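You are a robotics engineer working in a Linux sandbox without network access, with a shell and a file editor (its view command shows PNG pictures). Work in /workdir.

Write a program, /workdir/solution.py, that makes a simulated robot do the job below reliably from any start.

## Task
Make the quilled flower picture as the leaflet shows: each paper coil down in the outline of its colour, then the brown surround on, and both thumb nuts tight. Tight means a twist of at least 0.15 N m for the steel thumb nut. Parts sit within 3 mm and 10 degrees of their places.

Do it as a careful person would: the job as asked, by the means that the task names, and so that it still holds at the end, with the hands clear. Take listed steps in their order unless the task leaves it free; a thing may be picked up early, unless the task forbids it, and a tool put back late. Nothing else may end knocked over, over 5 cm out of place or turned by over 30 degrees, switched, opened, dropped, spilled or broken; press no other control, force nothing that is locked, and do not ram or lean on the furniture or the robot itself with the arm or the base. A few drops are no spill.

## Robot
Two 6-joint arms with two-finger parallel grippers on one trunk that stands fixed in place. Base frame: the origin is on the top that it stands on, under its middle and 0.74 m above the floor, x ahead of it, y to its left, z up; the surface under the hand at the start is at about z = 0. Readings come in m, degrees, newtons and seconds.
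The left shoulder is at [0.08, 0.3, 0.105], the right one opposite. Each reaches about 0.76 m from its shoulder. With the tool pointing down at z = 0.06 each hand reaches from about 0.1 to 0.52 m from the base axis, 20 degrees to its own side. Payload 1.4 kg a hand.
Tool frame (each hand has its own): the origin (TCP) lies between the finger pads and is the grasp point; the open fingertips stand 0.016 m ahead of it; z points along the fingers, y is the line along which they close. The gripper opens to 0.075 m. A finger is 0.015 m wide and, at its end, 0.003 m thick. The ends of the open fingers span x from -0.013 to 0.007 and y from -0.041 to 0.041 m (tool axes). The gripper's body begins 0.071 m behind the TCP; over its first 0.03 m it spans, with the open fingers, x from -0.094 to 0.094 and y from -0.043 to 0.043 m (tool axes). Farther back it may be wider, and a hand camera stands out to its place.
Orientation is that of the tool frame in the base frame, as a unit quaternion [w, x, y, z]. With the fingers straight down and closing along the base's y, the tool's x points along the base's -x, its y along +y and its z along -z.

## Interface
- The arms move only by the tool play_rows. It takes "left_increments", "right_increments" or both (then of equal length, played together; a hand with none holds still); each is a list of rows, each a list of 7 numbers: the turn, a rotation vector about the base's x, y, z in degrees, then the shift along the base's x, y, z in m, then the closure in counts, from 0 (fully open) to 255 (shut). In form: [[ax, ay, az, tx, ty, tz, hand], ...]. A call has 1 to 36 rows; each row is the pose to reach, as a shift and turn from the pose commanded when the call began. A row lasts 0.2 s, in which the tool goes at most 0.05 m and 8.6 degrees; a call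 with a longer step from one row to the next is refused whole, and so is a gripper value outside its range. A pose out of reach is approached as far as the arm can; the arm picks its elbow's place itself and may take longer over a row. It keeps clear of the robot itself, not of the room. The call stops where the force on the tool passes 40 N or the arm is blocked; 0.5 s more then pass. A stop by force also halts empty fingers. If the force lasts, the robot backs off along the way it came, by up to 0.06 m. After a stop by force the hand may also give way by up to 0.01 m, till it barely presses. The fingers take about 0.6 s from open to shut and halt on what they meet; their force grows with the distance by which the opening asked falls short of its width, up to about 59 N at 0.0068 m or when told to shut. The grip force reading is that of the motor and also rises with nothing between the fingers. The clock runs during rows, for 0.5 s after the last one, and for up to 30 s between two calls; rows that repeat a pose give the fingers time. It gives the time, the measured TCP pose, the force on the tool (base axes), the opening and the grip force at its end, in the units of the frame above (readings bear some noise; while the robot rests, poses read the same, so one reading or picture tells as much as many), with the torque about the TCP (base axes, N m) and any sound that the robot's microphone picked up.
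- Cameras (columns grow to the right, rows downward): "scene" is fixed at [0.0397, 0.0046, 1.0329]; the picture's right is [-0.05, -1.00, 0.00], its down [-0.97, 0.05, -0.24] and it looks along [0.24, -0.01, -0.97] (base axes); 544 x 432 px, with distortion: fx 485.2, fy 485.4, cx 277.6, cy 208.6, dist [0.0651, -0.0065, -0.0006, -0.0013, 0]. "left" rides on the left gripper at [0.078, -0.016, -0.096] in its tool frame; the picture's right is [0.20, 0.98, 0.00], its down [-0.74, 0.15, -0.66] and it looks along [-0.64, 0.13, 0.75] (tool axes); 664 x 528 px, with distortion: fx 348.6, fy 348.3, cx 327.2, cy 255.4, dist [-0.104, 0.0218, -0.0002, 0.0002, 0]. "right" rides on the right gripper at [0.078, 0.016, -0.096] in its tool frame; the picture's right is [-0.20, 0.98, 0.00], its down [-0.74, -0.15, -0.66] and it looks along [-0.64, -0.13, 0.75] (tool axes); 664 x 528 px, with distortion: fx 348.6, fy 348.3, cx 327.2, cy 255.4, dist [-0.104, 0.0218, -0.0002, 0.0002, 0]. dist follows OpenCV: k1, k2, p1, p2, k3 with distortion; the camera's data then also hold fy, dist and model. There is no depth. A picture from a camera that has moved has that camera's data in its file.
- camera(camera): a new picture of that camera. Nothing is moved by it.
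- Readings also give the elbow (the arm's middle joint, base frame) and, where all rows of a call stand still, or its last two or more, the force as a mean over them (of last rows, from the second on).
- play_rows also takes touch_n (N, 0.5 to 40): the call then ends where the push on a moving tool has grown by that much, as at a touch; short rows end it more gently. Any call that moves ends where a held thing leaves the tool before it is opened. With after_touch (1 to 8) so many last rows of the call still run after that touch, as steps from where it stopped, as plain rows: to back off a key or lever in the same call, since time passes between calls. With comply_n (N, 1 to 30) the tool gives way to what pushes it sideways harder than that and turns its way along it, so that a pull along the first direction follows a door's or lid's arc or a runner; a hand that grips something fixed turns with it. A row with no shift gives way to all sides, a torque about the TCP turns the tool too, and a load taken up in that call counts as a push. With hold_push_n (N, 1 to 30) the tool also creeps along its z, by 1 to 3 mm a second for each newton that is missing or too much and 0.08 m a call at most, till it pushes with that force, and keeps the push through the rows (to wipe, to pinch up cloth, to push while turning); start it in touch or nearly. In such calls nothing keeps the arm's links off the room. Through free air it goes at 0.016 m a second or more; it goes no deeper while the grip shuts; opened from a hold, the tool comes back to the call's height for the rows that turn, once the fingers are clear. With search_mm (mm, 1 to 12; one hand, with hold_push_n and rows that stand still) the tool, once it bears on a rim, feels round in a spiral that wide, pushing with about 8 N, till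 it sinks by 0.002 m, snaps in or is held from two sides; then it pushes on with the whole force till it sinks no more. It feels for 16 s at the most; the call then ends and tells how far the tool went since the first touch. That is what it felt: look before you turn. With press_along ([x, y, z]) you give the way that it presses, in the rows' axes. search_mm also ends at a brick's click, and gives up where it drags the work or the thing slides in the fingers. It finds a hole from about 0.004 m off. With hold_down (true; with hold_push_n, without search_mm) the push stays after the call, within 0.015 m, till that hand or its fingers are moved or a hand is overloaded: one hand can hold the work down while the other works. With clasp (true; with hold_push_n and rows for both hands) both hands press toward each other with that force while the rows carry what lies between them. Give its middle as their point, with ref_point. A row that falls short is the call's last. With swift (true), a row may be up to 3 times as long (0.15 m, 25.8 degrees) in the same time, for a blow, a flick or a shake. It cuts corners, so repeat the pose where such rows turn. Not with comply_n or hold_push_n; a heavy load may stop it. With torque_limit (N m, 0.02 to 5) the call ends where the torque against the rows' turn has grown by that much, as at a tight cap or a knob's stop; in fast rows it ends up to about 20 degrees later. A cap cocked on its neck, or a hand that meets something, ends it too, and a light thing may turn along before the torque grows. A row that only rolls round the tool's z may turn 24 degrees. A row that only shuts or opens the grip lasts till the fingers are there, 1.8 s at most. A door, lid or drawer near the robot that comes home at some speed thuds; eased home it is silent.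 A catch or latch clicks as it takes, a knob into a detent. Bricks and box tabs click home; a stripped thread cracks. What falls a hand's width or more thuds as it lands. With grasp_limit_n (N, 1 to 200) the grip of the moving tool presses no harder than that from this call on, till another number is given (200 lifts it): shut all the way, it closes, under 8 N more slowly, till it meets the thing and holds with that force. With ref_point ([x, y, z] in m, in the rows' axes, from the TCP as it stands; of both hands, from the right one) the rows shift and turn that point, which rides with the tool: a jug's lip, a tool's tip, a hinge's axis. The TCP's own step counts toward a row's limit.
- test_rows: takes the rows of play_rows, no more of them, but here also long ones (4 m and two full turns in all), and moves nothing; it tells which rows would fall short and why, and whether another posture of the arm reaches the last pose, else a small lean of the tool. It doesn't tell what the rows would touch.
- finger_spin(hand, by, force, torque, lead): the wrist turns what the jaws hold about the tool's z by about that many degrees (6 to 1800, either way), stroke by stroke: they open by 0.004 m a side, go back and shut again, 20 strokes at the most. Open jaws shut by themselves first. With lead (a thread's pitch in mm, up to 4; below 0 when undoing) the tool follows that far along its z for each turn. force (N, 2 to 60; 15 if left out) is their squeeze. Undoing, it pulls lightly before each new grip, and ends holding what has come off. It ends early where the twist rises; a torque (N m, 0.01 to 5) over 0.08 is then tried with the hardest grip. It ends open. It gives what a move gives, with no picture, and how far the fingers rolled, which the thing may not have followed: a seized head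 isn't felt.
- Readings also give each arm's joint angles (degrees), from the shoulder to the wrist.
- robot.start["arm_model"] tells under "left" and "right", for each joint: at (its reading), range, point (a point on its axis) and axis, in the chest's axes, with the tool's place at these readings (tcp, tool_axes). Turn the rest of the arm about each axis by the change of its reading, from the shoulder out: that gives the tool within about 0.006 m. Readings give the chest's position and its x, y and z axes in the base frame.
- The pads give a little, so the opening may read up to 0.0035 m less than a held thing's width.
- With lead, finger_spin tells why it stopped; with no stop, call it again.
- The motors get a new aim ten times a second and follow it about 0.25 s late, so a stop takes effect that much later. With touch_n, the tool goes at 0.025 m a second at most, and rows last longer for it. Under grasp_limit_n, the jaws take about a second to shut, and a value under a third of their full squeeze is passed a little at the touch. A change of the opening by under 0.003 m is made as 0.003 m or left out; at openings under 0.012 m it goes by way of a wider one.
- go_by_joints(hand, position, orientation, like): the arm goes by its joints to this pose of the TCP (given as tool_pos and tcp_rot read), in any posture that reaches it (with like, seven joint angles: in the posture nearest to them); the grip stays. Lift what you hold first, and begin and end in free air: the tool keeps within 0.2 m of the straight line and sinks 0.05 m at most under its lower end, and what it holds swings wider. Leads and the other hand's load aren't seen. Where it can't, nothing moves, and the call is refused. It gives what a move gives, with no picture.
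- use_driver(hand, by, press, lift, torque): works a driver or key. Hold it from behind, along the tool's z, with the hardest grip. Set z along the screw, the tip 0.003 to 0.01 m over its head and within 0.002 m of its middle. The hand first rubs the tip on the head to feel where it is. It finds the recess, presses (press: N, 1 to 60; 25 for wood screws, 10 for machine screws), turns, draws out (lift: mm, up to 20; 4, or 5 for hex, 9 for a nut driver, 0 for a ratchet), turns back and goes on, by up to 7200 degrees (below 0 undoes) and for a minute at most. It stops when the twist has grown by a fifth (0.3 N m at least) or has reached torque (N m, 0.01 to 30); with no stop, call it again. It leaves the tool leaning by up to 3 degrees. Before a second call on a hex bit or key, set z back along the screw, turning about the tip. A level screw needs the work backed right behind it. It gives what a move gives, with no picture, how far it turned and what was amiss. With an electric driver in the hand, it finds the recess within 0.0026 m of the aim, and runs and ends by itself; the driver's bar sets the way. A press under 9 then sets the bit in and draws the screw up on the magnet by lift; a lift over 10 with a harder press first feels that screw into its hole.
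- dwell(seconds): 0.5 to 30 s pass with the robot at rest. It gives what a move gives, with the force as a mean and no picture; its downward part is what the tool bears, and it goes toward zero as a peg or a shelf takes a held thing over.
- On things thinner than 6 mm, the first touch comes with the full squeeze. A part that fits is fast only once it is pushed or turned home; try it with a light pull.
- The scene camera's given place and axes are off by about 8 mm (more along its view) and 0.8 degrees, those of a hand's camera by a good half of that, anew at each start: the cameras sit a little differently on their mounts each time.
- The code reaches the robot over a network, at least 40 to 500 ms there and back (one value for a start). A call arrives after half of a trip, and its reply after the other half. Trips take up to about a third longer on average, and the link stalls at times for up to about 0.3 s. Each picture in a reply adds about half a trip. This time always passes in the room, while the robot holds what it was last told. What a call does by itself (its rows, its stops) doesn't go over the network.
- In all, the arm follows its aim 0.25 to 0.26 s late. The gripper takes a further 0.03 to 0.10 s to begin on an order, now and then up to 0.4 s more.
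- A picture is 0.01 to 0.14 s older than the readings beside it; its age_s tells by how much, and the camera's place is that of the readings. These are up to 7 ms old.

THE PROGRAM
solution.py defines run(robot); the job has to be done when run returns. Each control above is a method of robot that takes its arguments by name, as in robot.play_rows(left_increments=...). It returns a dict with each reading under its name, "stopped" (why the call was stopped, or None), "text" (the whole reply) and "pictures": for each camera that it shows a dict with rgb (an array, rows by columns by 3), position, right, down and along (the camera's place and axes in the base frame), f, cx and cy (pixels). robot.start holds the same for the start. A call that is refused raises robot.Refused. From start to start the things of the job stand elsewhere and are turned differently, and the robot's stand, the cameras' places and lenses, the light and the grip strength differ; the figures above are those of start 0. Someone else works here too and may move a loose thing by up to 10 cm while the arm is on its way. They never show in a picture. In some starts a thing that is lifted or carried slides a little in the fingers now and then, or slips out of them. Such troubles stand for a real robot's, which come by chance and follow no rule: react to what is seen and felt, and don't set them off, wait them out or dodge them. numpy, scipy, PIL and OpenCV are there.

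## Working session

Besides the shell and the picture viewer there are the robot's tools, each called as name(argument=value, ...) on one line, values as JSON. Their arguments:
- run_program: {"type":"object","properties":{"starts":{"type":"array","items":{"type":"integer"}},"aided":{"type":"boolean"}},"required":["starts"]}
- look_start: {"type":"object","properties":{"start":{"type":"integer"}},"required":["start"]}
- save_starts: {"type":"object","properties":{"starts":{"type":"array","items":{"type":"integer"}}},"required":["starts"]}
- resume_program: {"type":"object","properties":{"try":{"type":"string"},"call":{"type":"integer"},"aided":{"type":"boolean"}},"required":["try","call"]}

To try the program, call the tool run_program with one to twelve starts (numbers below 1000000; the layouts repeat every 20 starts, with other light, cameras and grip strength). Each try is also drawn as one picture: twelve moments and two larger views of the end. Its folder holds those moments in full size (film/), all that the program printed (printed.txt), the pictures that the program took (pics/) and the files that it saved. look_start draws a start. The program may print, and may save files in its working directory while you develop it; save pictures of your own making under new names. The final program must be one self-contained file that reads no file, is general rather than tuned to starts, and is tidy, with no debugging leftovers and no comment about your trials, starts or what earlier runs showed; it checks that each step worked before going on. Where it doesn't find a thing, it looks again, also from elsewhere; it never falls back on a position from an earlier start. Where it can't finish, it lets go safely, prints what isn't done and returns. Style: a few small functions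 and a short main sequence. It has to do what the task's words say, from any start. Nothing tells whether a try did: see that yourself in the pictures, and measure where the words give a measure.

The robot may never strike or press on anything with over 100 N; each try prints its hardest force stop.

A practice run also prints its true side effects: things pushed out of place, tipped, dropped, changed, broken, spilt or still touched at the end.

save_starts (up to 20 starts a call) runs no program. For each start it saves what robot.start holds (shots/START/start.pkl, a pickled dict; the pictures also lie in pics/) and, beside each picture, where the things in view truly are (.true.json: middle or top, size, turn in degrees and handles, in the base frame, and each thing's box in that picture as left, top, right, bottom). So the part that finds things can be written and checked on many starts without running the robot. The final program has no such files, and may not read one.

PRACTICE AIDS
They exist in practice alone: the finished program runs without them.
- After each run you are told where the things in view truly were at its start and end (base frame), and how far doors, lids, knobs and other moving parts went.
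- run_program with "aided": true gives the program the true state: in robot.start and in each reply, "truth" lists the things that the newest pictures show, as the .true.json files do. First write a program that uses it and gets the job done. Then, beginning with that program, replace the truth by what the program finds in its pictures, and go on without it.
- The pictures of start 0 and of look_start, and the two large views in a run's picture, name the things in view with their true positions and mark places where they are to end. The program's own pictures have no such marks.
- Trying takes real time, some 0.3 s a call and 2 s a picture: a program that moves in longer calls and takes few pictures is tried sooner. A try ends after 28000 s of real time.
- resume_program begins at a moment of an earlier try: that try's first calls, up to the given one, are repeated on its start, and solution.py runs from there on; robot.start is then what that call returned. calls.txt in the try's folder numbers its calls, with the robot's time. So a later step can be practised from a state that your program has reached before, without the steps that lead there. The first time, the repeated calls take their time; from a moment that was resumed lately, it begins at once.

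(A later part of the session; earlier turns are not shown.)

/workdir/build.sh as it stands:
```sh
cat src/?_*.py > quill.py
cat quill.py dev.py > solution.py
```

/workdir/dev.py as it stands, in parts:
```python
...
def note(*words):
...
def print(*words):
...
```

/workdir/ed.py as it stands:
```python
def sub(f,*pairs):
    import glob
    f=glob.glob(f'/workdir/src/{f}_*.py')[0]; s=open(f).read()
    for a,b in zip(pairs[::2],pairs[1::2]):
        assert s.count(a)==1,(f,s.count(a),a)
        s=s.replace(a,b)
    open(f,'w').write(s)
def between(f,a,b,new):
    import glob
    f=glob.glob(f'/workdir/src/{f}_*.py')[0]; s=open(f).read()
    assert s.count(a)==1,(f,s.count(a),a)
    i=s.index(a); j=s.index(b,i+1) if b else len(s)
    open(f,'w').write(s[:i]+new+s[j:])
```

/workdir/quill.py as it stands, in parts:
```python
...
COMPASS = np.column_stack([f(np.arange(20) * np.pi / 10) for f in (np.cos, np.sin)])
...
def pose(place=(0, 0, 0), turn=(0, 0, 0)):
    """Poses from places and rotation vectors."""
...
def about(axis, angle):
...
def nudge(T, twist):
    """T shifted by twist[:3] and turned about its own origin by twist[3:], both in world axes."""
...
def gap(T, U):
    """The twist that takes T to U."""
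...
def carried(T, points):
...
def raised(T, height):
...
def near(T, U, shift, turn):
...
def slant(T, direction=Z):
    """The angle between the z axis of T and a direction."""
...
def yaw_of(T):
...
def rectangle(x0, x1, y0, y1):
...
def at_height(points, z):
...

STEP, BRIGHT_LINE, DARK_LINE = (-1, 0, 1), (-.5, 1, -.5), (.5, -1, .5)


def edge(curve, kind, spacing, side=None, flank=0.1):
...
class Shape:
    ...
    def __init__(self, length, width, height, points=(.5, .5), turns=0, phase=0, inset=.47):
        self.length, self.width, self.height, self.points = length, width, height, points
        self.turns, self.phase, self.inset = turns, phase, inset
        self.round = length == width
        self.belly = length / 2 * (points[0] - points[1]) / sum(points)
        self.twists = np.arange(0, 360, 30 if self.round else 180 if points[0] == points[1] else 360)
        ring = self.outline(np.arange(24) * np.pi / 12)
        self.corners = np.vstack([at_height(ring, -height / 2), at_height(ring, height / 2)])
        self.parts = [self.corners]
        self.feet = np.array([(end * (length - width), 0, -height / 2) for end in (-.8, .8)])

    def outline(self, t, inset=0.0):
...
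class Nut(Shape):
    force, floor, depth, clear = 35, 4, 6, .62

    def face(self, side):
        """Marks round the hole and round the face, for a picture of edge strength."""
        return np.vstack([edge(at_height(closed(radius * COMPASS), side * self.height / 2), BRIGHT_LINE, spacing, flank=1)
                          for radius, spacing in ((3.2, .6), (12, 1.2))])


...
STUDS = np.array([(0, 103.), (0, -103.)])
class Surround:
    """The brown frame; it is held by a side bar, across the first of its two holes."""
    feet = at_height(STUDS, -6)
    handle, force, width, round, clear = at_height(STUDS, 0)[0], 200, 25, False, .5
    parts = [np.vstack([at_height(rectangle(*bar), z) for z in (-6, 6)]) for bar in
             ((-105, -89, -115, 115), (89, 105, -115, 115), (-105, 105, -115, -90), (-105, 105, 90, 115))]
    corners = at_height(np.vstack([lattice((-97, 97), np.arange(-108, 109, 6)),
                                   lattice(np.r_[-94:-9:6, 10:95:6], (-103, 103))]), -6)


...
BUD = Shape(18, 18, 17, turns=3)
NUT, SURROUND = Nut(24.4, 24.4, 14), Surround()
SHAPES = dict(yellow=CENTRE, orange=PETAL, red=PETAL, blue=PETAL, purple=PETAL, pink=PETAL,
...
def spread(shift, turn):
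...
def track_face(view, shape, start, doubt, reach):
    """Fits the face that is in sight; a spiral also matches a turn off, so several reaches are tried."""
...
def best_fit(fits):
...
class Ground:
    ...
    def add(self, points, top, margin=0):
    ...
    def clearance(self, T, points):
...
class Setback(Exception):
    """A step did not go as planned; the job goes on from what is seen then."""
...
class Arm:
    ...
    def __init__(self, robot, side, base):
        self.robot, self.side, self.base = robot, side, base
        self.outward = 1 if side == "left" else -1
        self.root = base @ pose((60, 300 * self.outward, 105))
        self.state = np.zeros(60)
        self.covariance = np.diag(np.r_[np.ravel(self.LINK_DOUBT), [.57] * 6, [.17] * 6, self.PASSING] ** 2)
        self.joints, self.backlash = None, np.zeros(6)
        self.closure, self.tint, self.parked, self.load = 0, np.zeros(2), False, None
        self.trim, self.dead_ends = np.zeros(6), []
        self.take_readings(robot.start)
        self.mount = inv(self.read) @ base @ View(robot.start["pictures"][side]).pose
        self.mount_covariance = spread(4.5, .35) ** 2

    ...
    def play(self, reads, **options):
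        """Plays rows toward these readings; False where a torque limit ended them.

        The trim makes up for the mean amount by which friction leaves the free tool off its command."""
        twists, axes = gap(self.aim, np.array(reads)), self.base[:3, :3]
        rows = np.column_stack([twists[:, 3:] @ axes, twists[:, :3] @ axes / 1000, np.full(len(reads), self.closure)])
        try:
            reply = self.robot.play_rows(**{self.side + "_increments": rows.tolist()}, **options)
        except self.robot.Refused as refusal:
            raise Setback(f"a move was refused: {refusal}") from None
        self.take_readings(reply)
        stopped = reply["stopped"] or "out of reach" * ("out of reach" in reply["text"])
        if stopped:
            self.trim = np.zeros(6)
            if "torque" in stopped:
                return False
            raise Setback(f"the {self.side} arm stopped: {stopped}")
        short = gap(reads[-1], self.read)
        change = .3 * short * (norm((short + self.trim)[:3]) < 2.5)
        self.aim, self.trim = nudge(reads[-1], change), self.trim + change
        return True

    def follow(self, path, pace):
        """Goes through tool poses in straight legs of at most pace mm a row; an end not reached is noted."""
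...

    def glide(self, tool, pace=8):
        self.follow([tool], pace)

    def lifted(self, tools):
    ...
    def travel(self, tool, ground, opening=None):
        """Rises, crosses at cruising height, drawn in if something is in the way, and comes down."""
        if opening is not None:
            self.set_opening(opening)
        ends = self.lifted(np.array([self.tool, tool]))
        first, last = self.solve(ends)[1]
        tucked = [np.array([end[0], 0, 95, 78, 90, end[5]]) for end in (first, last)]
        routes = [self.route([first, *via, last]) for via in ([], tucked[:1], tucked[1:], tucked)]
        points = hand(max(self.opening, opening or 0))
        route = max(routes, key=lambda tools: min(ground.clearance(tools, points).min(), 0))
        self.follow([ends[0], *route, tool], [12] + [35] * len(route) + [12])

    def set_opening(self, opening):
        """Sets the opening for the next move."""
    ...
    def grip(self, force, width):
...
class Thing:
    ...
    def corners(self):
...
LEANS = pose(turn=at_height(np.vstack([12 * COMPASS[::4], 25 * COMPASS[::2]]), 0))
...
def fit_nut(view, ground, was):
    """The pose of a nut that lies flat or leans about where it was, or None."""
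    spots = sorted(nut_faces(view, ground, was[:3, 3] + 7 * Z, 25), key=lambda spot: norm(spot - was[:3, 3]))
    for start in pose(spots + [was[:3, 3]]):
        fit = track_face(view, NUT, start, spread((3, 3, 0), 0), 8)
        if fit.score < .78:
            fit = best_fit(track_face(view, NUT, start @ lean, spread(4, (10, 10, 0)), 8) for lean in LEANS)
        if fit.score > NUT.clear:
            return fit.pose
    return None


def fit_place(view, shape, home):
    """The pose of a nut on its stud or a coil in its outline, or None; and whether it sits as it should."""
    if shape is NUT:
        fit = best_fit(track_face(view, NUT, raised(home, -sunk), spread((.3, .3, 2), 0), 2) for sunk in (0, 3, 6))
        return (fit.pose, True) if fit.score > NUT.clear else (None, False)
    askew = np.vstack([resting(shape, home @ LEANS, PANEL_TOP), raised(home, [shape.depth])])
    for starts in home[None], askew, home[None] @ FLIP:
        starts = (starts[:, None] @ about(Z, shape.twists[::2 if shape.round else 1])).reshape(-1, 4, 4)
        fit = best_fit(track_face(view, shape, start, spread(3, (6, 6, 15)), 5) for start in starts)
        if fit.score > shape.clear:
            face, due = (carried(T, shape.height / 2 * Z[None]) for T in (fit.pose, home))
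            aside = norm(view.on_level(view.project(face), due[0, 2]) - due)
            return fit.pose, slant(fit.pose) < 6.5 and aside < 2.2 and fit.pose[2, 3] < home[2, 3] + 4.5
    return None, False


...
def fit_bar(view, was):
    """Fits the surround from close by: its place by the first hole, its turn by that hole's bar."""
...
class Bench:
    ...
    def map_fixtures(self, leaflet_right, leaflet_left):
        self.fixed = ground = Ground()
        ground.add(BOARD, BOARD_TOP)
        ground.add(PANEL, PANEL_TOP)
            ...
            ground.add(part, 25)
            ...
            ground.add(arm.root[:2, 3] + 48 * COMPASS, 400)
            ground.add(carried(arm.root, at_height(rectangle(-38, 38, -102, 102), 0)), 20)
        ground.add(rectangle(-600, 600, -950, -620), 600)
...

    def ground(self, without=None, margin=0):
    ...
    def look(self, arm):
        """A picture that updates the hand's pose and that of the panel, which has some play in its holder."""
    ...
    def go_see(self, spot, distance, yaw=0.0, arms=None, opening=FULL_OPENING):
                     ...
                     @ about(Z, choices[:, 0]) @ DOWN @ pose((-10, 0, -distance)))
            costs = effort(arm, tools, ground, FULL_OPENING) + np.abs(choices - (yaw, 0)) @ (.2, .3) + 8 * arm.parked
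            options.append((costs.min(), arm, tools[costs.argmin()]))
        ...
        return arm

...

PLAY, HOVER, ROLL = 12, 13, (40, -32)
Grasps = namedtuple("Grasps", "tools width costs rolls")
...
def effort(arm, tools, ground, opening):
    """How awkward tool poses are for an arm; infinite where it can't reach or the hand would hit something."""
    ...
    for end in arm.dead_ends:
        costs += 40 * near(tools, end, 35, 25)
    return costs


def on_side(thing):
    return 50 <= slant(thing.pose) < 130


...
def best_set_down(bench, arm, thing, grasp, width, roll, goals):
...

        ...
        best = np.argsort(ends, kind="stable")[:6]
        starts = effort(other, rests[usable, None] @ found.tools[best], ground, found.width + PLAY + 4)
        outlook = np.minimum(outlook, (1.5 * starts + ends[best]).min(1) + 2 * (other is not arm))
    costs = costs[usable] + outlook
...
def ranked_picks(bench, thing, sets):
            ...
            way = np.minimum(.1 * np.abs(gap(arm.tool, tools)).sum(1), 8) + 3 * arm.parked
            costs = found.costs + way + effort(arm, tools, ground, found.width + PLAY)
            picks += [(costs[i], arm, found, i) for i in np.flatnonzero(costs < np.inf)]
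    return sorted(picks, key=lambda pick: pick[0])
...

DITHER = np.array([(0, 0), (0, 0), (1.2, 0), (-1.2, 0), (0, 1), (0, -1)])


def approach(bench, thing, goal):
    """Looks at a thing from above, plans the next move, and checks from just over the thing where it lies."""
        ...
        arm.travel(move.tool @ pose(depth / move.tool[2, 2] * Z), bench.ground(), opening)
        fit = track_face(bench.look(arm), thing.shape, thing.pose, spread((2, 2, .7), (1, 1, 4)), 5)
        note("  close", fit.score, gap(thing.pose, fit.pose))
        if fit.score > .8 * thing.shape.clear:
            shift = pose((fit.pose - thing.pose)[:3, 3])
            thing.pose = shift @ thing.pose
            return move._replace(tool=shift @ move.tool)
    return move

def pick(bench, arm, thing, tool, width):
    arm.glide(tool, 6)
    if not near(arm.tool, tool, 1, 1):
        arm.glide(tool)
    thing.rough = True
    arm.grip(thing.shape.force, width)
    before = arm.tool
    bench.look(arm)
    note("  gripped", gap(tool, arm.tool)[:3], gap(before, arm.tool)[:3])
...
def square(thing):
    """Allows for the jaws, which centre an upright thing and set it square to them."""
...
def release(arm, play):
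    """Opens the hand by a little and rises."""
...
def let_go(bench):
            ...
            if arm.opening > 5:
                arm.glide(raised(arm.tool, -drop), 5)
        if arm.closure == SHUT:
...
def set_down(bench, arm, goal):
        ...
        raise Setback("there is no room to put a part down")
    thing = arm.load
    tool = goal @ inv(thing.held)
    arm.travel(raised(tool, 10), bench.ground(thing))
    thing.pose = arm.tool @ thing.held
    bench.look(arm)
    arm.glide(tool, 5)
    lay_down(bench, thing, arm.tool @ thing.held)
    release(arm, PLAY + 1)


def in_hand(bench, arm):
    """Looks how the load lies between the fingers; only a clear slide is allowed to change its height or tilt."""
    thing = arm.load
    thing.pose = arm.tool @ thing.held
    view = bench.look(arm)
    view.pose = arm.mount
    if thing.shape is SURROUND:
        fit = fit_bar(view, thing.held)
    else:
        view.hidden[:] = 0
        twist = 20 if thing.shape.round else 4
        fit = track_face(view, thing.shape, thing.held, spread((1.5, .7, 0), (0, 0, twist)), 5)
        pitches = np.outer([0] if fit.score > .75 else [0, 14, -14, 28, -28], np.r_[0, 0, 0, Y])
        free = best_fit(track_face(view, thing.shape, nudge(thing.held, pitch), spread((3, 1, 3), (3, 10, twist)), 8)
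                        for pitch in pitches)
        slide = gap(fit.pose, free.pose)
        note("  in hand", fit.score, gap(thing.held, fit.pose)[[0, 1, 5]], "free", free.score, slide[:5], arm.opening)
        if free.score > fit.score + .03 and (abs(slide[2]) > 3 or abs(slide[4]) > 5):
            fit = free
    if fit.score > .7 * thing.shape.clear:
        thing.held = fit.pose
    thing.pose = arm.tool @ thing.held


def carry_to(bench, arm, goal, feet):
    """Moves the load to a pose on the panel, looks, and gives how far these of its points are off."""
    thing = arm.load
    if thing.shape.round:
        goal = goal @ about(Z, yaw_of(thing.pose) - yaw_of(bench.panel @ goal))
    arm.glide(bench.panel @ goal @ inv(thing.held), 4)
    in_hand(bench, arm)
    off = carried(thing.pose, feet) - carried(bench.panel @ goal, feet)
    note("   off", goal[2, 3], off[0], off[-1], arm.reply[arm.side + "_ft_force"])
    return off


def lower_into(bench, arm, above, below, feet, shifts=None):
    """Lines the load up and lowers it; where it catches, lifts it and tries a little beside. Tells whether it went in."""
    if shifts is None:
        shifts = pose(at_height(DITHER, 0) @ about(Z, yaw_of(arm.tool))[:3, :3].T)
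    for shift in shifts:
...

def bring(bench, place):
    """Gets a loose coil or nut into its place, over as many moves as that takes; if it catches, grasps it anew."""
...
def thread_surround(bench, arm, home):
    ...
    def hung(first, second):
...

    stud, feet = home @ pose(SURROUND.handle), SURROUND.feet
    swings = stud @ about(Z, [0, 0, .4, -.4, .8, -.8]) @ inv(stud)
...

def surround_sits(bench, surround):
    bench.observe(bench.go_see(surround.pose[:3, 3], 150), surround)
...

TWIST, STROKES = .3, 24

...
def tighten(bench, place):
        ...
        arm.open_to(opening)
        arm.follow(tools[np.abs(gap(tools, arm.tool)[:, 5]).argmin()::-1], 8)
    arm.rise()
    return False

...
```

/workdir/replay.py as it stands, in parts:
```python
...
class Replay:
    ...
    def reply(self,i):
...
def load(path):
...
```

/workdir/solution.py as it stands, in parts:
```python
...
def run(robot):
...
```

```bash
cd /workdir && cat > t59.py <<'EOF'
import pickle,sys,numpy as np
for folder in sys.argv[1:]:
    L=pickle.load(open(folder+'/log.pkl','rb'))
    pc=np.array([t for t in L[0][2]['truth'] if t['name']=='picture panel'][0]['centre'])*1000; pc[2]=0
    def nut(i,side,step):
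        p=np.array(L[k][2][side+'_tool_pos'])*1000
        while 0<i<len(L):
            if L[i][0]=='camera':
                ts=[t for t in L[i][2]['truth'] if 'nut' in t['name'] and np.linalg.norm((np.array(t['centre'])*1000-p)[:2])<30]
                if ts: return ts[0]
            i+=step
    line=''
    for k,(n,kw,r) in enumerate(L):
        if n=='play_rows' and 'torque_limit' in kw and isinstance(r,dict):
            side='left' if 'left_increments' in kw else 'right'
            a,b=nut(k,side,-1),nut(k,side,1)
            if a and b and (a['centre'][2]<.0485 or r['stopped']):
                st='' if not r['stopped'] else 'T' if 'torque' in r['stopped'] else 'L'
                line+=f" | {k} z{a['centre'][2]*1000:.0f} d{(a['yaw']-b['yaw']+30)%360-30:.0f}{st} t{r[side+'_ft_torque'][2]:.2f} g{r[side+'_finger_force']:.0f}"
    print(folder[5:],line)
EOF
python t59.py runs/014_start{0,1,6,13} runs/015_start{3,4,5}; python - <<'EOF'
import pickle
L=pickle.load(open('/workdir/runs/015_start3/log.pkl','rb'))
print(L[563][2]['stopped']); print(L[715][2]['stopped'])
EOF
```

```text
014_start0  | 577 z48 d159 t0.08 g34 | 584 z48 d159 t0.04 g34 | 591 z47 d125T t-0.06 g31 | 596 z47 d1T t-0.06 g33 | 723 z48 d159 t0.09 g35 | 729 z48 d156 t0.02 g33 | 736 z47 d119T t-0.03 g32
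014_start1  | 668 z48 d159 t0.05 g32 | 674 z48 d159 t0.09 g33 | 680 z47 d120T t-0.06 g32 | 686 z47 d4T t-0.08 g32 | 784 z48 d158 t0.07 g32 | 790 z48 d158 t0.05 g32 | 796 z47 d118T t-0.05 g30
014_start6  | 542 z48 d158 t0.08 g33 | 548 z48 d158 t0.07 g32 | 554 z47 d116T t-0.13 g32 | 560 z47 d4T t-0.11 g30
014_start13  | 519 z48 d158 t0.09 g33 | 526 z48 d160 t0.08 g34 | 533 z47 d119T t-0.08 g34 | 539 z47 d4T t-0.16 g36 | 636 z48 d160 t0.06 g34 | 643 z48 d160 t0.06 g35 | 650 z47 d117T t-0.09 g32
015_start3  | 535 z48 d157 t0.04 g30 | 541 z48 d153 t0.07 g30 | 548 z47 d152 t0.25 g32 | 554 z47 d3L t0.02 g39 | 563 z47 d19T t-0.08 g28 | 577 z47 d2T t-0.11 g29 | 583 z47 d2T t-0.07 g28 | 686 z48 d158 t0.00 g31 | 693 z48 d158 t0.08 g30 | 700 z47 d117T t-0.03 g28 | 706 z47 d12L t-0.01 g0 | 715 z47 d0T t-0.14 g31 | 720 z47 d0L t0.03 g0 | 729 z47 d1 t0.35 g33 | 736 z47 d0T t-0.08 g32 | 741 z47 d1L t-0.01 g40 | 750 z47 d1T t-0.05 g30 | 755 z47 d0L t-0.02 g39 | 764 z47 d0T t0.00 g30 | 770 z47 d1L t-0.05 g40 | 779 z47 d0T t-0.07 g31 | 784 z47 d0T t-0.06 g30
015_start4  | 512 z48 d160 t0.09 g31 | 518 z48 d156 t0.07 g31 | 524 z47 d136T t-0.03 g29 | 530 z47 d2T t-0.10 g32 | 630 z48 d160 t0.08 g32 | 636 z48 d157 t0.07 g31 | 643 z47 d131T t-0.05 g29 | 649 z47 d0T t-0.14 g33
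015_start5  | 637 z48 d161 t0.09 g31 | 644 z48 d157 t0.04 g30 | 651 z47 d120T t-0.04 g30 | 656 z47 d0T t-0.05 g30 | 799 z48 d159 t0.06 g31 | 805 z48 d160 t0.09 g31 | 811 z47 d121T t-0.03 g31 | 817 z47 d0T t-0.07 g31
stopped in row 15 (left hand): the torque grew by the amount asked; the commanded pose is now the measured one
stopped in row 2 (right hand): the torque grew by the amount asked; the commanded pose is now the measured one
```

```bash
cd /workdir && cat > t60.py <<'EOF'
from replay import *
np.set_printoptions(suppress=True,linewidth=200,precision=1)
folder='runs/015_start3'
m=load(folder+'/solution.py'); r=Replay(folder,442); out=sys.stdout
ot=m.track_face
def tf(view,shape,start,doubt,reach):
    f=ot(view,shape,start,doubt,reach)
    if r.i>=437: print(r.i,m.gap(np.eye(4),start),'->',m.gap(np.eye(4),f.pose),round(f.score,2),file=out)
    return f
m.track_face=tf
import io,contextlib
try:
    with contextlib.redirect_stdout(io.StringIO()): m.run(r)
except Done: pass
EOF
python t60.py; python show.py runs/015_start3 440,442 2 1.6 130,60,530,360
```

```text
439 [196.5  87.5  23.    0.    0.    0. ] -> [196.9  86.1  23.    0.    0.    0. ] 0.77
439 [196.5  87.5  23.   12.    0.    0. ] -> [191.6  87.4  28.8  -0.7   0.5  -0. ] 1.0
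439 [196.5  87.5  23.    3.7  11.4   0. ] -> [192.   87.4  28.5   1.7   3.8   0. ] 0.88
439 [196.5  87.5  23.   -9.7   7.1   0. ] -> [191.6  87.4  28.9  -1.2   0.8  -0. ] 1.0
439 [196.5  87.5  23.   -9.7  -7.1   0. ] -> [191.8  87.3  28.5  -1.6  -1.3  -0. ] 0.92
439 [196.5  87.5  23.    3.7 -11.4   0. ] -> [191.9  87.3  28.5  -1.4  -1.4   0.2] 0.91
439 [196.5  87.5  23.   25.    0.    0. ] -> [195.6  87.5  24.1  11.2   0.1  -0. ] 0.51
439 [196.5  87.5  23.   20.2  14.7   0. ] -> [191.1  88.7  27.9  17.2  18.8  -1.1] 0.4
439 [196.5  87.5  23.    7.7  23.8   0. ] -> [204.6  84.2  16.4   4.3  20.3  -0.5] 0.43
439 [196.5  87.5  23.   -7.7  23.8   0. ] -> [206.5  84.2  14.   -4.   17.9   0.4] 0.32
439 [196.5  87.5  23.  -20.2  14.7   0. ] -> [195.8  88.1  24.8 -23.   11.8  -0.9] 0.25
439 [196.5  87.5  23.  -25.    0.    0. ] -> [191.2  88.2  29.2 -24.4   1.3   0.3] 0.19
439 [196.5  87.5  23.  -20.2 -14.7   0. ] -> [195.8  86.5  28.4  -4.3 -18.2  -2.7] 0.49
439 [196.5  87.5  23.   -7.7 -23.8   0. ] -> [194.7  86.7  29.5  -4.9 -16.6  -0.1] 0.48
439 [196.5  87.5  23.    7.7 -23.8   0. ] -> [195.1  87.1  29.1  -2.  -17.2   1.6] 0.48
439 [196.5  87.5  23.   20.2 -14.7   0. ] -> [191.9  87.3  28.4  -1.4  -1.6   0.5] 0.89
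442 [191.6  87.4  28.9  -1.2   0.8  -0. ] -> [197.8  88.5  26.8   2.   -3.2  -4.8] 0.84
```

```bash
cd /workdir && python t49.py runs/015_start3 439,442 .6; python tr.py runs/015_start3 nut 430 446 | cut -c1-130
```

```text
439 tool [192.1  89.3  83.7] step [ 0.5  1.8 -0.3 -0.1 -0.3  0.3] panel [-0.5 -0.4  0.   0.   0.  -0.2] 131
442 tool [192.6  86.9  56.2] step [-0.1 -2.5 -0.2 -0.2  0.3 -0.2] panel [-0.5 -0.4  0.   0.   0.  -0.2] 214
431 left [([148, -136, 23], -154.0, 0, [16, 30]), ([196, 86, 23], -106.0, 0, [16, 30])]
```

View /workdir/v/a.png

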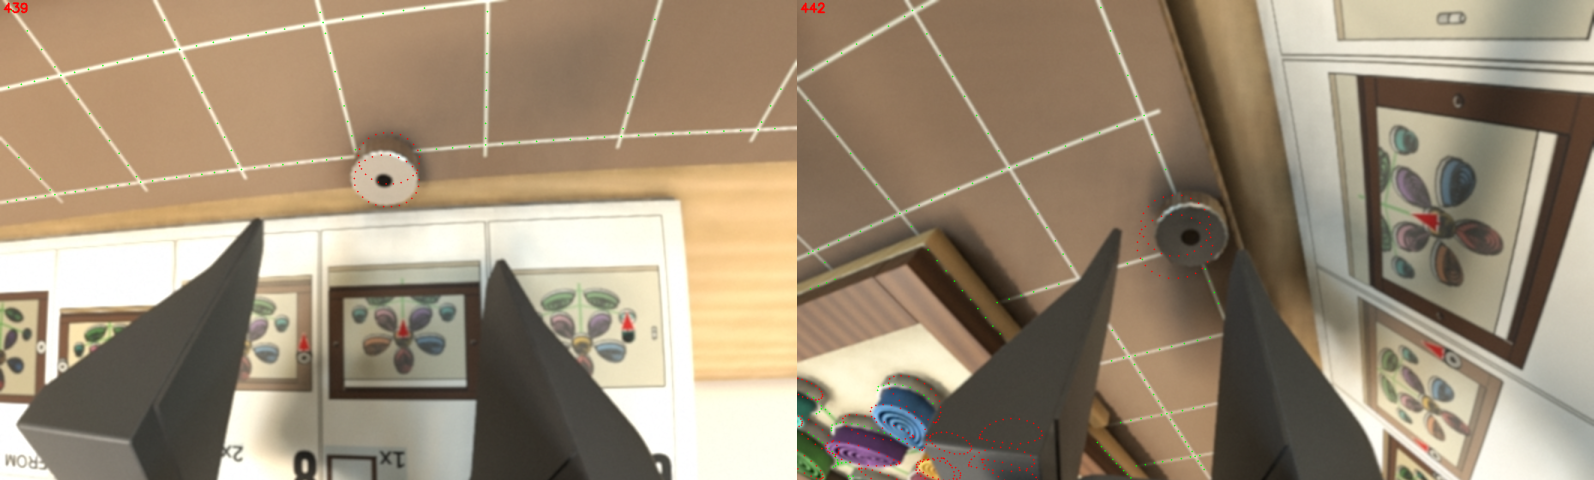

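```bash
cd /workdir && awk -F'[][]' '$2>=135 && $2<=156' runs/015_start5/notes.txt | cut -c1-130; python t46.py runs/015_start5 134-139 | cut -c1-150; awk -F'[][]' '$2>=655 && $2<=730' runs/015_start5/notes.txt | cut -c1-130 | head -32; python tr.py runs/015_start5 nut 655 702 | cut -c1-130 | head -12
```

```text
[135]   close 0.98 [-0.1 -0.1  0.   0.1 -0.5 -0.5]
[135] red left final [-79.8 -75.6  36.5] 0 tilt 0
[139]   gripped [-0.1 -1.6  3.1] [-0.3 -0.2  0.2]
[141]   in hand 0.97 [0.1 0.3 0.6] free 0.97 [-0.  -0.1 -0.   0.4 -0.5] 23.1
[143]   in hand 0.97 [0.  0.  0.2] free 0.97 [ 0.1 -0.  -0.1  0.2 -0.4] 23.1
[143]    off 46.0 [-0.2 -0.9  1.9] [-0.2 -1.1  2. ] [2.7, -2.4, 1.2]
[145]   in hand 0.97 [-0.  0.  0.] free 0.97 [-0.  -0.  -0.   0.2 -0.5] 23.1
[145]    off 46.0 [-0.4 -1.1  1.7] [-0.4 -1.1  1.9] [1.9, -1.8, 0.8]
[147]   in hand 0.97 [ 0. -0. -0.] free 0.97 [-0.  -0.  -0.   0.2 -0.6] 23.1
[147]    off 46.0 [-0.7 -0.8  1.1] [-0.7 -0.9  1.2] [3.0, -2.8, 0.5]
[149]   in hand 0.97 [-0. -0.  0.] free 0.97 [ 0.1 -0.1 -0.1  0.3 -0.4] 23.1
[149]    off 46.0 [-0.4 -0.9  1.4] [-0.4 -1.   1.5] [-2.8, 0.9, -1.3]
[151]   in hand 0.97 [0.  0.  0.1] free 0.97 [-0.  -0.  -0.   0.3 -0.5] 23.1
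[151]    off 36.5 [-0.1 -0.2  1.1] [-0.1 -0.3  1.2] [-2.6, 0.8, -0.8]
[155] inspect red True [-0.5 -0.2  1.2] 1.27
134 left 20 last [-141.7 -364.5  -72.7] 133 pos [247.5 -70.1  74.1] F [1.4, -3.2, 0.4] w 0.036 t 280.8 None
135 cam left
136 left 3 last [ -0.2   0.1 -11.5] 133 pos [247.4 -70.1  62.5] F [1.2, -2.9, 0.4] w 0.036 t 282.2 None
137 left 2 last [-0.  -0.4  0.3] 133 pos [247.4 -70.   62.5] F [0.5, -2.2, 0.5] w 0.036 t 283.2 None
138 left 3 last [0. 0. 0.] 255 pos [247.7 -71.1  62.9] F [0.0, -0.6, -0.3] w 0.0231 t 285.4 None
139 cam left

[656]   turned 46.74 2 [ -0.1  -1.1   0.8 141.6] [2.3, -1.0, 1.4] -0.05
[666]   close 0.98 [-1.1 -2.1  1.   0.  -2.5  1.6]
[666] steel right final [ 190.9 -138.6   24.9] 3 tilt 20
[670]   gripped [ 0.1 -0.4  0.8] [ 0.6 -0.7 -0. ]
[672]   in hand 0.76 [-0.2  0.7  3.1] free 0.82 [-3.7 -1.3  4.6  1.6 -1.7] 23.7
[674]   in hand 0.74 [-0.   0.   0.4] free 0.79 [ 0.   0.  -0.   4.2 -0.4] 23.7
[674]    off 61.5 [ 0.4 -0.1 -0.4] [ 0.4 -0.1 -0.4] [-2.2, -2.2, -1.1]
[676]   in hand 0.75 [0.  0.1 0.9] free 0.76 [ 0.5  0.1 -0.5  3.7  0.2] 23.7
[676]    off 53.0 [-0.5  0.   4.8] [-0.5  0.   4.8] [0.0, 0.2, 11.9]
[678]   in hand 0.77 [-0.   0.  -0.1] free 0.75 [ 0.9  0.2 -1.1  2.6  0.9] 23.7
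[678]    off 61.5 [-0.   0.5 -1.4] [-0.   0.5 -1.4] [0.6, 0.4, -1.1]
[680]   in hand 0.77 [ 0. -0.  0.] free 0.78 [ 0.5  0.2 -0.6  3.9  0.6] 23.7
[680]    off 53.0 [-0.1  0.4  4.8] [-0.1  0.4  4.8] [1.2, 0.4, 9.1]
[682]   in hand 0.7 [-0.   0.  -0.5] free 0.74 [ 0.9  0.3 -1.1  3.5  0.2] 23.4
[682]    off 61.5 [-0.7 -0.  -1. ] [-0.7 -0.  -1. ] [-0.5, 0.2, -0.9]
[684]   in hand 0.77 [ 0.  -0.1 -0.7] free 0.81 [ 0.4  0.1 -0.4  4.   0.1] 23.4
[684]    off 61.5 [0.4 0.7 0.2] [0.4 0.7 0.2] [-2.3, -0.8, 0.0]
[686]   in hand 0.75 [-0.   0.   0.5] free 0.8 [ 0.3  0.1 -0.3  3.5 -0.1] 23.4
[686]    off 53.0 [0.3 0.6 4.8] [0.3 0.6 4.8] [0.5, 1.4, 10.7]
[688]   in hand 0.71 [-0.  -0.1 -1.2] free 0.75 [ 0.5  0.1 -0.6  1.6  0.6] 23.4
[688]    off 61.5 [ 0.3 -0.8 -0.1] [ 0.3 -0.8 -0.1] [-2.3, -2.1, -0.9]
[690]   in hand 0.74 [0.  0.1 1.1] free 0.78 [ 0.4  0.1 -0.4  3.9  0. ] 23.4
[690]    off 61.5 [ 0.2 -0.6 -0.8] [ 0.2 -0.6 -0.8] [2.1, 2.3, -0.8]
[692]   in hand 0.79 [ 0. -0.  0.] free 0.81 [ 0.3  0.1 -0.3  3.9 -0. ] 23.4
[692]    off 53.0 [-0.4 -1.   4.8] [-0.4 -1.   4.8] [0.9, -0.1, 11.0]
[694]   in hand 0.71 [-0.   0.  -0.3] free 0.77 [ 0.3  0.  -0.3  3.9 -0.3] 23.4
[694]    off 61.5 [-0.5  0.2 -1.9] [-0.5  0.2 -1.9] [-1.4, -0.3, -1.6]
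[696]   in hand 0.78 [0.  0.  1.2] free 0.79 [-0.2 -0.1  0.3  3.6 -0.3] 23.4
[696]    off 53.0 [-0.7  0.1  4.8] [-0.7  0.1  4.8] [1.0, 1.1, 10.9]
[698]   in hand 0.75 [-0.  -0.  -0.6] free 0.76 [ 0.2  0.  -0.2  2.1  0.5] 23.4
[698]    off 61.5 [ 1.1 -1.3 -1.7] [ 1.1 -1.3 -1.7] [-1.8, -1.7, -1.5]
[700]   in hand 0.75 [0.  0.1 0.6] free 0.75 [ 0.3  0.  -0.4  2.6  0.3] 23.4
659 scene [([193, -137, 23], 30.0, 0, [16, 30]), ([1, 104, 47], 172.0, 0, [40, 54])]
672 right [([3, -101, 69], 31.0, 0, [62, 76]), ([1, 104, 47], 172.0, 0, [40, 54])]
674 right [([-1, -103, 62], 31.0, 1, [55, 70]), ([1, 104, 47], 172.0, 0, [40, 54])]
676 right [([-2, -104, 59], 31.0, 1, [52, 66]), ([1, 104, 47], 172.0, 0, [40, 54])]
678 right [([-2, -103, 61], 31.0, 1, [54, 69]), ([1, 104, 47], 172.0, 0, [40, 54])]
680 right [([-2, -103, 59], 31.0, 1, [52, 66]), ([1, 104, 47], 172.0, 0, [40, 54])]
682 right [([-3, -104, 62], 31.0, 1, [54, 69]), ([1, 104, 47], 172.0, 0, [40, 54])]
684 right [([-2, -104, 63], 31.0, 1, [56, 70]), ([1, 104, 47], 172.0, 0, [40, 54])]
686 right [([-2, -104, 59], 31.0, 1, [52, 66]), ([1, 104, 47], 172.0, 0, [40, 54])]
688 right [([-1, -103, 63], 31.0, 2, [55, 70]), ([1, 104, 47], 172.0, 0, [40, 54])]
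690 right [([-1, -103, 62], 31.0, 2, [55, 69]), ([1, 104, 47], 172.0, 0, [40, 54])]
692 right [([-1, -104, 59], 31.0, 1, [52, 66]), ([1, 104, 47], 172.0, 0, [40, 54])]
```

```bash
cd /workdir && python - <<'EOF'
from ed import *
sub('a','''        self.feet = np.array([(end * (length - width), 0, -height / 2) for end in (-.8, .8)])
''','''        self.feet = self.corners[:24]
''','''    force, floor, depth, clear = 35, 4, 6, .62
''','''    force, floor, depth, clear = HARDEST, 4, 6, .62

    def __init__(self, diameter, height):
        super().__init__(diameter, diameter, height)
        self.feet = at_height(3 * COMPASS, -height / 2)
''','Nut(24.4, 24.4, 14)','Nut(24.4, 14)',
'''at_height(STUDS, 0)[0], 200, 25''','''at_height(STUDS, 0)[0], HARDEST, 25''',
'''STEP, BRIGHT_LINE, DARK_LINE = (-1, 0, 1), (-.5, 1, -.5), (.5, -1, .5)
''','''STEP, BRIGHT_LINE, DARK_LINE = (-1, 0, 1), (-.5, 1, -.5), (.5, -1, .5)
HARDEST = 200
''')
sub('c','''        self.root = base @ pose((60, 300 * self.outward, 105))
''','''        self.root, self.neighbour = (base @ pose((60, y * self.outward, 105)) for y in (300, -300))
''','''        """Plays rows toward these readings; False where a torque limit ended them.

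        The trim makes up for the mean amount by which friction leaves the free tool off its command."""
''','''        """Plays rows toward these readings; False where a torque limit ended them."""
''','''        short = gap(reads[-1], self.read)
        change = .3 * short * (norm((short + self.trim)[:3]) < 2.5)
        self.aim, self.trim = nudge(reads[-1], change), self.trim + change
        return True
''','''        self.aim = reads[-1]
        return True
''','''    def glide(self, tool, pace=8):
        self.follow([tool], pace)
''','''    def adjust_trim(self):
        """Shifts all later commands by a part of what the free tool has stayed off the last one."""
        short = gap(self.aim, self.read)
        change = .35 * short / max(1, norm(short[:3]) / 3)
        if norm((self.trim + change)[:3]) < 5:
            self.aim, self.trim = nudge(self.aim, change), self.trim + change

    def glide(self, tool, pace=8):
        """A straight move through free air."""
        self.follow([tool], pace)
        self.adjust_trim()

    def press(self, tool):
        """A slow straight move that may end in touch."""
        self.follow([tool], 4)
''','''[12] + [35] * len(route) + [12])
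''','''[12] + [35] * len(route) + [12])
        self.adjust_trim()
''')
sub('d','''        if fit.score < .78:
            fit = best_fit(track_face(view, NUT, start @ lean, spread(4, (10, 10, 0)), 8) for lean in LEANS)
''','''        if fit.score < .8:
            leaning = best_fit(track_face(view, NUT, start @ lean, spread(3, (10, 10, 0)), 8) for lean in LEANS)
            fit = best_fit([fit, leaning]) if slant(leaning.pose) > 8 else fit
''','''def fit_place(view, shape, home):''','''def fit_again(view, shape, T, ground):
    """Refits a face near a pose; what lies about flat on the ground is taken to lie just so."""
    flat = pose(T[:3, 3], yaw_of(T) * Z)
    height = ground.clearance(flat, .7 * shape.corners) - .15 * shape.height
    if slant(T) < 7 and abs(height) < 3.5:
        return track_face(view, shape, raised(flat, -height), spread((2, 2, 0), (0, 0, 4)), 5)
    return track_face(view, shape, T, spread((2, 2, .7), (1, 1, 4)), 5)


def fit_place(view, shape, home):''')
sub('e','ground.add(carried(arm.root, at_height(rectangle(-38, 38, -102, 102), 0)), 20)','ground.add(carried(arm.root, at_height(rectangle(-44, 44, -110, 110), 0)), 60)',
'@ (.2, .3) + 8 * arm.parked','@ (.2, .6) + 8 * arm.parked')
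sub('f','''        costs += 40 * near(tools, end, 35, 25)
    return costs
''','''        costs += 100 * near(tools, end, 35, 25)
    return costs + np.maximum(0, 170 - norm((tools - arm.neighbour)[..., :2, 3], axis=-1))
''','''            costs = found.costs + way + effort(arm, tools, ground, found.width + PLAY)
''','''            costs = found.costs + way + picking_effort(arm, tools, ground, found.width + PLAY)
''','''        starts = effort(other, rests[usable, None] @ found.tools[best], ground, found.width + PLAY + 4)
''','''        starts = picking_effort(other, rests[usable, None] @ found.tools[best], ground, found.width + PLAY + 4)
''','''def on_side(thing):''','''def picking_effort(arm, tools, ground, opening):
    """The effort of grasps together with the way to them."""
    return effort(arm, np.array([tools, tools @ pose(-RUN_UP * Z)]), ground, opening).max(0)


def on_side(thing):''','PLAY, HOVER, ROLL = 12, 13, (40, -32)','PLAY, HOVER, RUN_UP, ROLL = 12, 13, 22, (40, -32)')
sub('g','''DITHER = np.array([(0, 0), (0, 0), (1.2, 0), (-1.2, 0), (0, 1), (0, -1)])


''','',
'''        fit = track_face(bench.look(arm), thing.shape, thing.pose, spread((2, 2, .7), (1, 1, 4)), 5)
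''','''        fit = fit_again(bench.look(arm), thing.shape, thing.pose, bench.ground(thing))
''','''            shift = pose((fit.pose - thing.pose)[:3, 3])
            thing.pose = shift @ thing.pose
''','''            shift, thing.pose = pose((fit.pose - thing.pose)[:3, 3]), fit.pose
''','''def pick(bench, arm, thing, tool, width):
''','''def pick(bench, arm, thing, tool, width):
    """Grips a thing, and looks while it is held down, as its height is known then."""
''','''    arm.grip(thing.shape.force, width)
    before = arm.tool
''','''    touch = raised(arm.tool, -2)
    arm.grip(thing.shape.force, width)
    arm.press(touch)
    before = arm.tool
''','arm.glide(raised(arm.tool, -drop), 5)','arm.press(raised(arm.tool, -drop))','    arm.glide(tool, 5)\n    lay_down','    arm.press(tool)\n    lay_down')
between('g','def in_hand','def bring','''def in_hand(bench, arm):
    """Looks how the load lies between the fingers; a picture can't tell its depth, and only a clear pitch counts."""
    thing = arm.load
    thing.pose = arm.tool @ thing.held
    view = bench.look(arm)
    view.pose = arm.mount
    if thing.shape is SURROUND:
        fit = fit_bar(view, thing.held)
    else:
        view.hidden[:] = 0
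        twist = 20 if thing.shape.round else 4
        fit = track_face(view, thing.shape, thing.held, spread((1.5, .7, 0), (0, 0, twist)), 5)
        starts = nudge(thing.held, np.outer([0] if fit.score > .75 else [0, 14, -14, 28, -28], np.r_[0, 0, 0, Y]))
        pitched = best_fit(track_face(view, thing.shape, start, spread((3, 1, 0), (1, 10, twist)), 8) for start in starts)
        note("  in hand", fit.score, gap(thing.held, fit.pose)[[0, 1, 5]], "pitched", pitched.score, gap(fit.pose, pitched.pose)[[0, 1, 3, 4]], arm.opening)
        if pitched.score > fit.score + .04 and not near(fit.pose, pitched.pose, 1.5, 3.5):
            fit = pitched
    if fit.score > .7 * thing.shape.clear:
        thing.held = fit.pose
    thing.pose = arm.tool @ thing.held


def carry_to(bench, arm, move, goal, feet):
    """Moves the load to a pose on the panel, looks, and gives how far these of its points are off."""
    thing = arm.load
    if thing.shape.round:
        goal = goal @ about(Z, yaw_of(thing.pose) - yaw_of(bench.panel @ goal))
    move(bench.panel @ goal @ inv(thing.held))
    in_hand(bench, arm)
    if thing.shape.round:
        goal = goal @ about(Z, yaw_of(thing.pose) - yaw_of(bench.panel @ goal))
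    off = carried(thing.pose, feet) - carried(bench.panel @ goal, feet)
    note("   off", goal[2, 3], off[0], off[len(off) // 2], arm.reply[arm.side + "_ft_force"])
    return off


def lower_into(bench, arm, above, below, feet):
    """Lines the load up and lowers it; tells whether it went in."""
    for tolerance in .6, .8, 1, np.inf:
        if norm(carry_to(bench, arm, arm.glide, above, feet)[:, :2], axis=1).max() < tolerance:
            break
    off = carry_to(bench, arm, arm.press, below, feet)
    return off[:, 2].max() < 3.2 and norm(off[:, :2], axis=1).max() < 3.2


def seat(bench, arm, goal):
    """Puts the load into its place and tells whether it went in; where it catches, the touch tells its depth."""
    thing = arm.load
    feet, mouth = thing.shape.feet, goal[2, 3] - thing.shape.height / 2 + thing.shape.depth
    square(thing)
    arm.travel(raised(goal, thing.shape.depth + HOVER) @ inv(thing.held), bench.ground(thing))
    in_hand(bench, arm)
    for _ in range(5):
        if lower_into(bench, arm, raised(goal, thing.shape.depth + 2.5), goal, feet):
            release(arm, 8)
            return True
        error = mouth - .4 - carried(thing.pose, feet)[:, 2].max()
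        note("  caught", error)
        thing.held = inv(arm.tool) @ raised(thing.pose, np.clip(error, -4, 4))
    return False


''')
between('g','    stud, feet = home @ pose(SURROUND.handle)','def surround_sits','''    def threaded(above, below, feet, shifts):
        return any(lower_into(bench, arm, shift @ above, shift @ below, feet) for shift in shifts)

    stud, feet = home @ pose(SURROUND.handle), SURROUND.feet
    slides = pose(np.outer([0, 0, 1.2, -1.2, 2.2, -2.2], X))
    swings = stud @ about(Z, [0, 0, .4, -.4, .8, -.8]) @ inv(stud)
    arm.glide(hung(34, 40) @ inv(arm.load.held), 15)
    in_hand(bench, arm)
    if not (threaded(hung(27, 34), hung(18, 28), feet[:1], slides)
            and threaded(hung(18, 27.5), hung(16, 16), feet[1:], swings)):
        raise Setback("the surround keeps catching")
    if threaded(hung(14.5, 14.5), hung(6, 6), feet, slides[:4]):
        arm.press(bench.panel @ hung(1, 1) @ inv(arm.load.held))
    arm.load.pose = bench.panel @ home
    release(arm, 9)


''')
sub('g','TWIST, STROKES = .3, 24','TWIST, STROKES = .25, 24','''        arm.follow(tools[np.abs(gap(tools, arm.tool)[:, 5]).argmin()::-1], 8)
''','''        arm.follow(tools[np.abs(gap(tools, arm.tool)[:, 5]).argmin()::-1], 8)
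        arm.adjust_trim()
''')
sub('g','''    thing = arm.load
    if thing.shape.round:
        goal = goal @ about(Z, yaw_of(thing.pose) - yaw_of(bench.panel @ goal))
    move(bench.panel @ goal @ inv(thing.held))
    in_hand(bench, arm)
    if thing.shape.round:
        goal = goal @ about(Z, yaw_of(thing.pose) - yaw_of(bench.panel @ goal))
    off = carried(thing.pose, feet) - carried(bench.panel @ goal, feet)
''','''    thing = arm.load

    def due():
        T = bench.panel @ goal
        return T @ about(Z, thing.shape.round * (yaw_of(thing.pose) - yaw_of(T)))

    move(due() @ inv(thing.held))
    in_hand(bench, arm)
    off = carried(thing.pose, feet) - carried(due(), feet)
''')
EOF
sh build.sh; python names.py quill.py | grep -v "undefined note"; ls shots | tr '\n' ' '; head -30 t48.py
```

```text
unused set()
unused methods []
long lines [173, 604, 817, 895, 1151, 1162, 1206, 1215, 1470, 1471, 1525, 1639]
0 1 10 100 101 102 103 104 105 106 107 108 109 11 110 111 112 113 114 115 116 117 118 119 12 13 14 15 16 17 18 19 2 3 4 5 6 7 8 9 import sys, io, contextlib
from replay import *
np.set_printoptions(suppress=True,linewidth=200,precision=1)
folder=sys.argv[1]; a,b=int(sys.argv[2]),int(sys.argv[3])
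m=load(folder+'/solution.py'); r=Replay(folder,b)
L=r.entries
pc=np.array([t for t in L[0][2]['truth'] if t['name']=='picture panel'][0]['centre'])*1000; pc[2]=0
out=sys.stdout
op=m.plan
def plan(bench,thing,goal):
    mv=op(bench,thing,goal)
    if r.i>=a:
        ts=[t for t in L[r.i][2].get('truth',[]) if 'coil' in t['name'] or 'nut' in t['name']]
        t=min(ts,key=lambda t:np.linalg.norm(np.array(t['centre'])*1000-pc-thing.pose[:3,3])) if ts else None
        print(r.i,thing.colour,thing.pose[:3,3],'z',thing.pose[:3,2].round(2).tolist(),'yaw',round(m.yaw_of(thing.pose)),'|',t and (np.array(t['centre'])*1000-pc,t['yaw'],t['tilt']),'|',mv.arm.side,round(mv.cost),'roll',mv.roll,'head',round(np.degrees(np.arctan2(mv.tool[1,1],mv.tool[0,1]))),'tilt',round(180-m.slant(mv.tool)),mv.arm.solve(mv.tool)[1].round(),file=out)
    return mv
m.plan=plan
try:
    with contextlib.redirect_stdout(io.StringIO()): m.run(r)
except Done: pass
```

```bash
cd /workdir && sh build.sh && python names.py quill.py; wc -l src/*.py; ls runs | tail -5
```

```text
undefined note in fit_surround
undefined note in fit_bar
undefined note in inspect
undefined note in approach
undefined note in pick
undefined note in in_hand
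undefined note in carry_to
undefined note in seat
undefined note in bring
undefined note in lift_surround
undefined note in tighten
unused set()
unused methods []
long lines [173, 604, 817, 895, 1151, 1162, 1206, 1215, 1470, 1471, 1525, 1639]
  263 src/a_geometry.py
  211 src/b_vision.py
  284 src/c_arm.py
  181 src/d_things.py
  283 src/e_bench.py
  153 src/f_plan.py
  333 src/g_acts.py
 1708 total
015_start2
015_start3
015_start4
015_start5
016_start2
```

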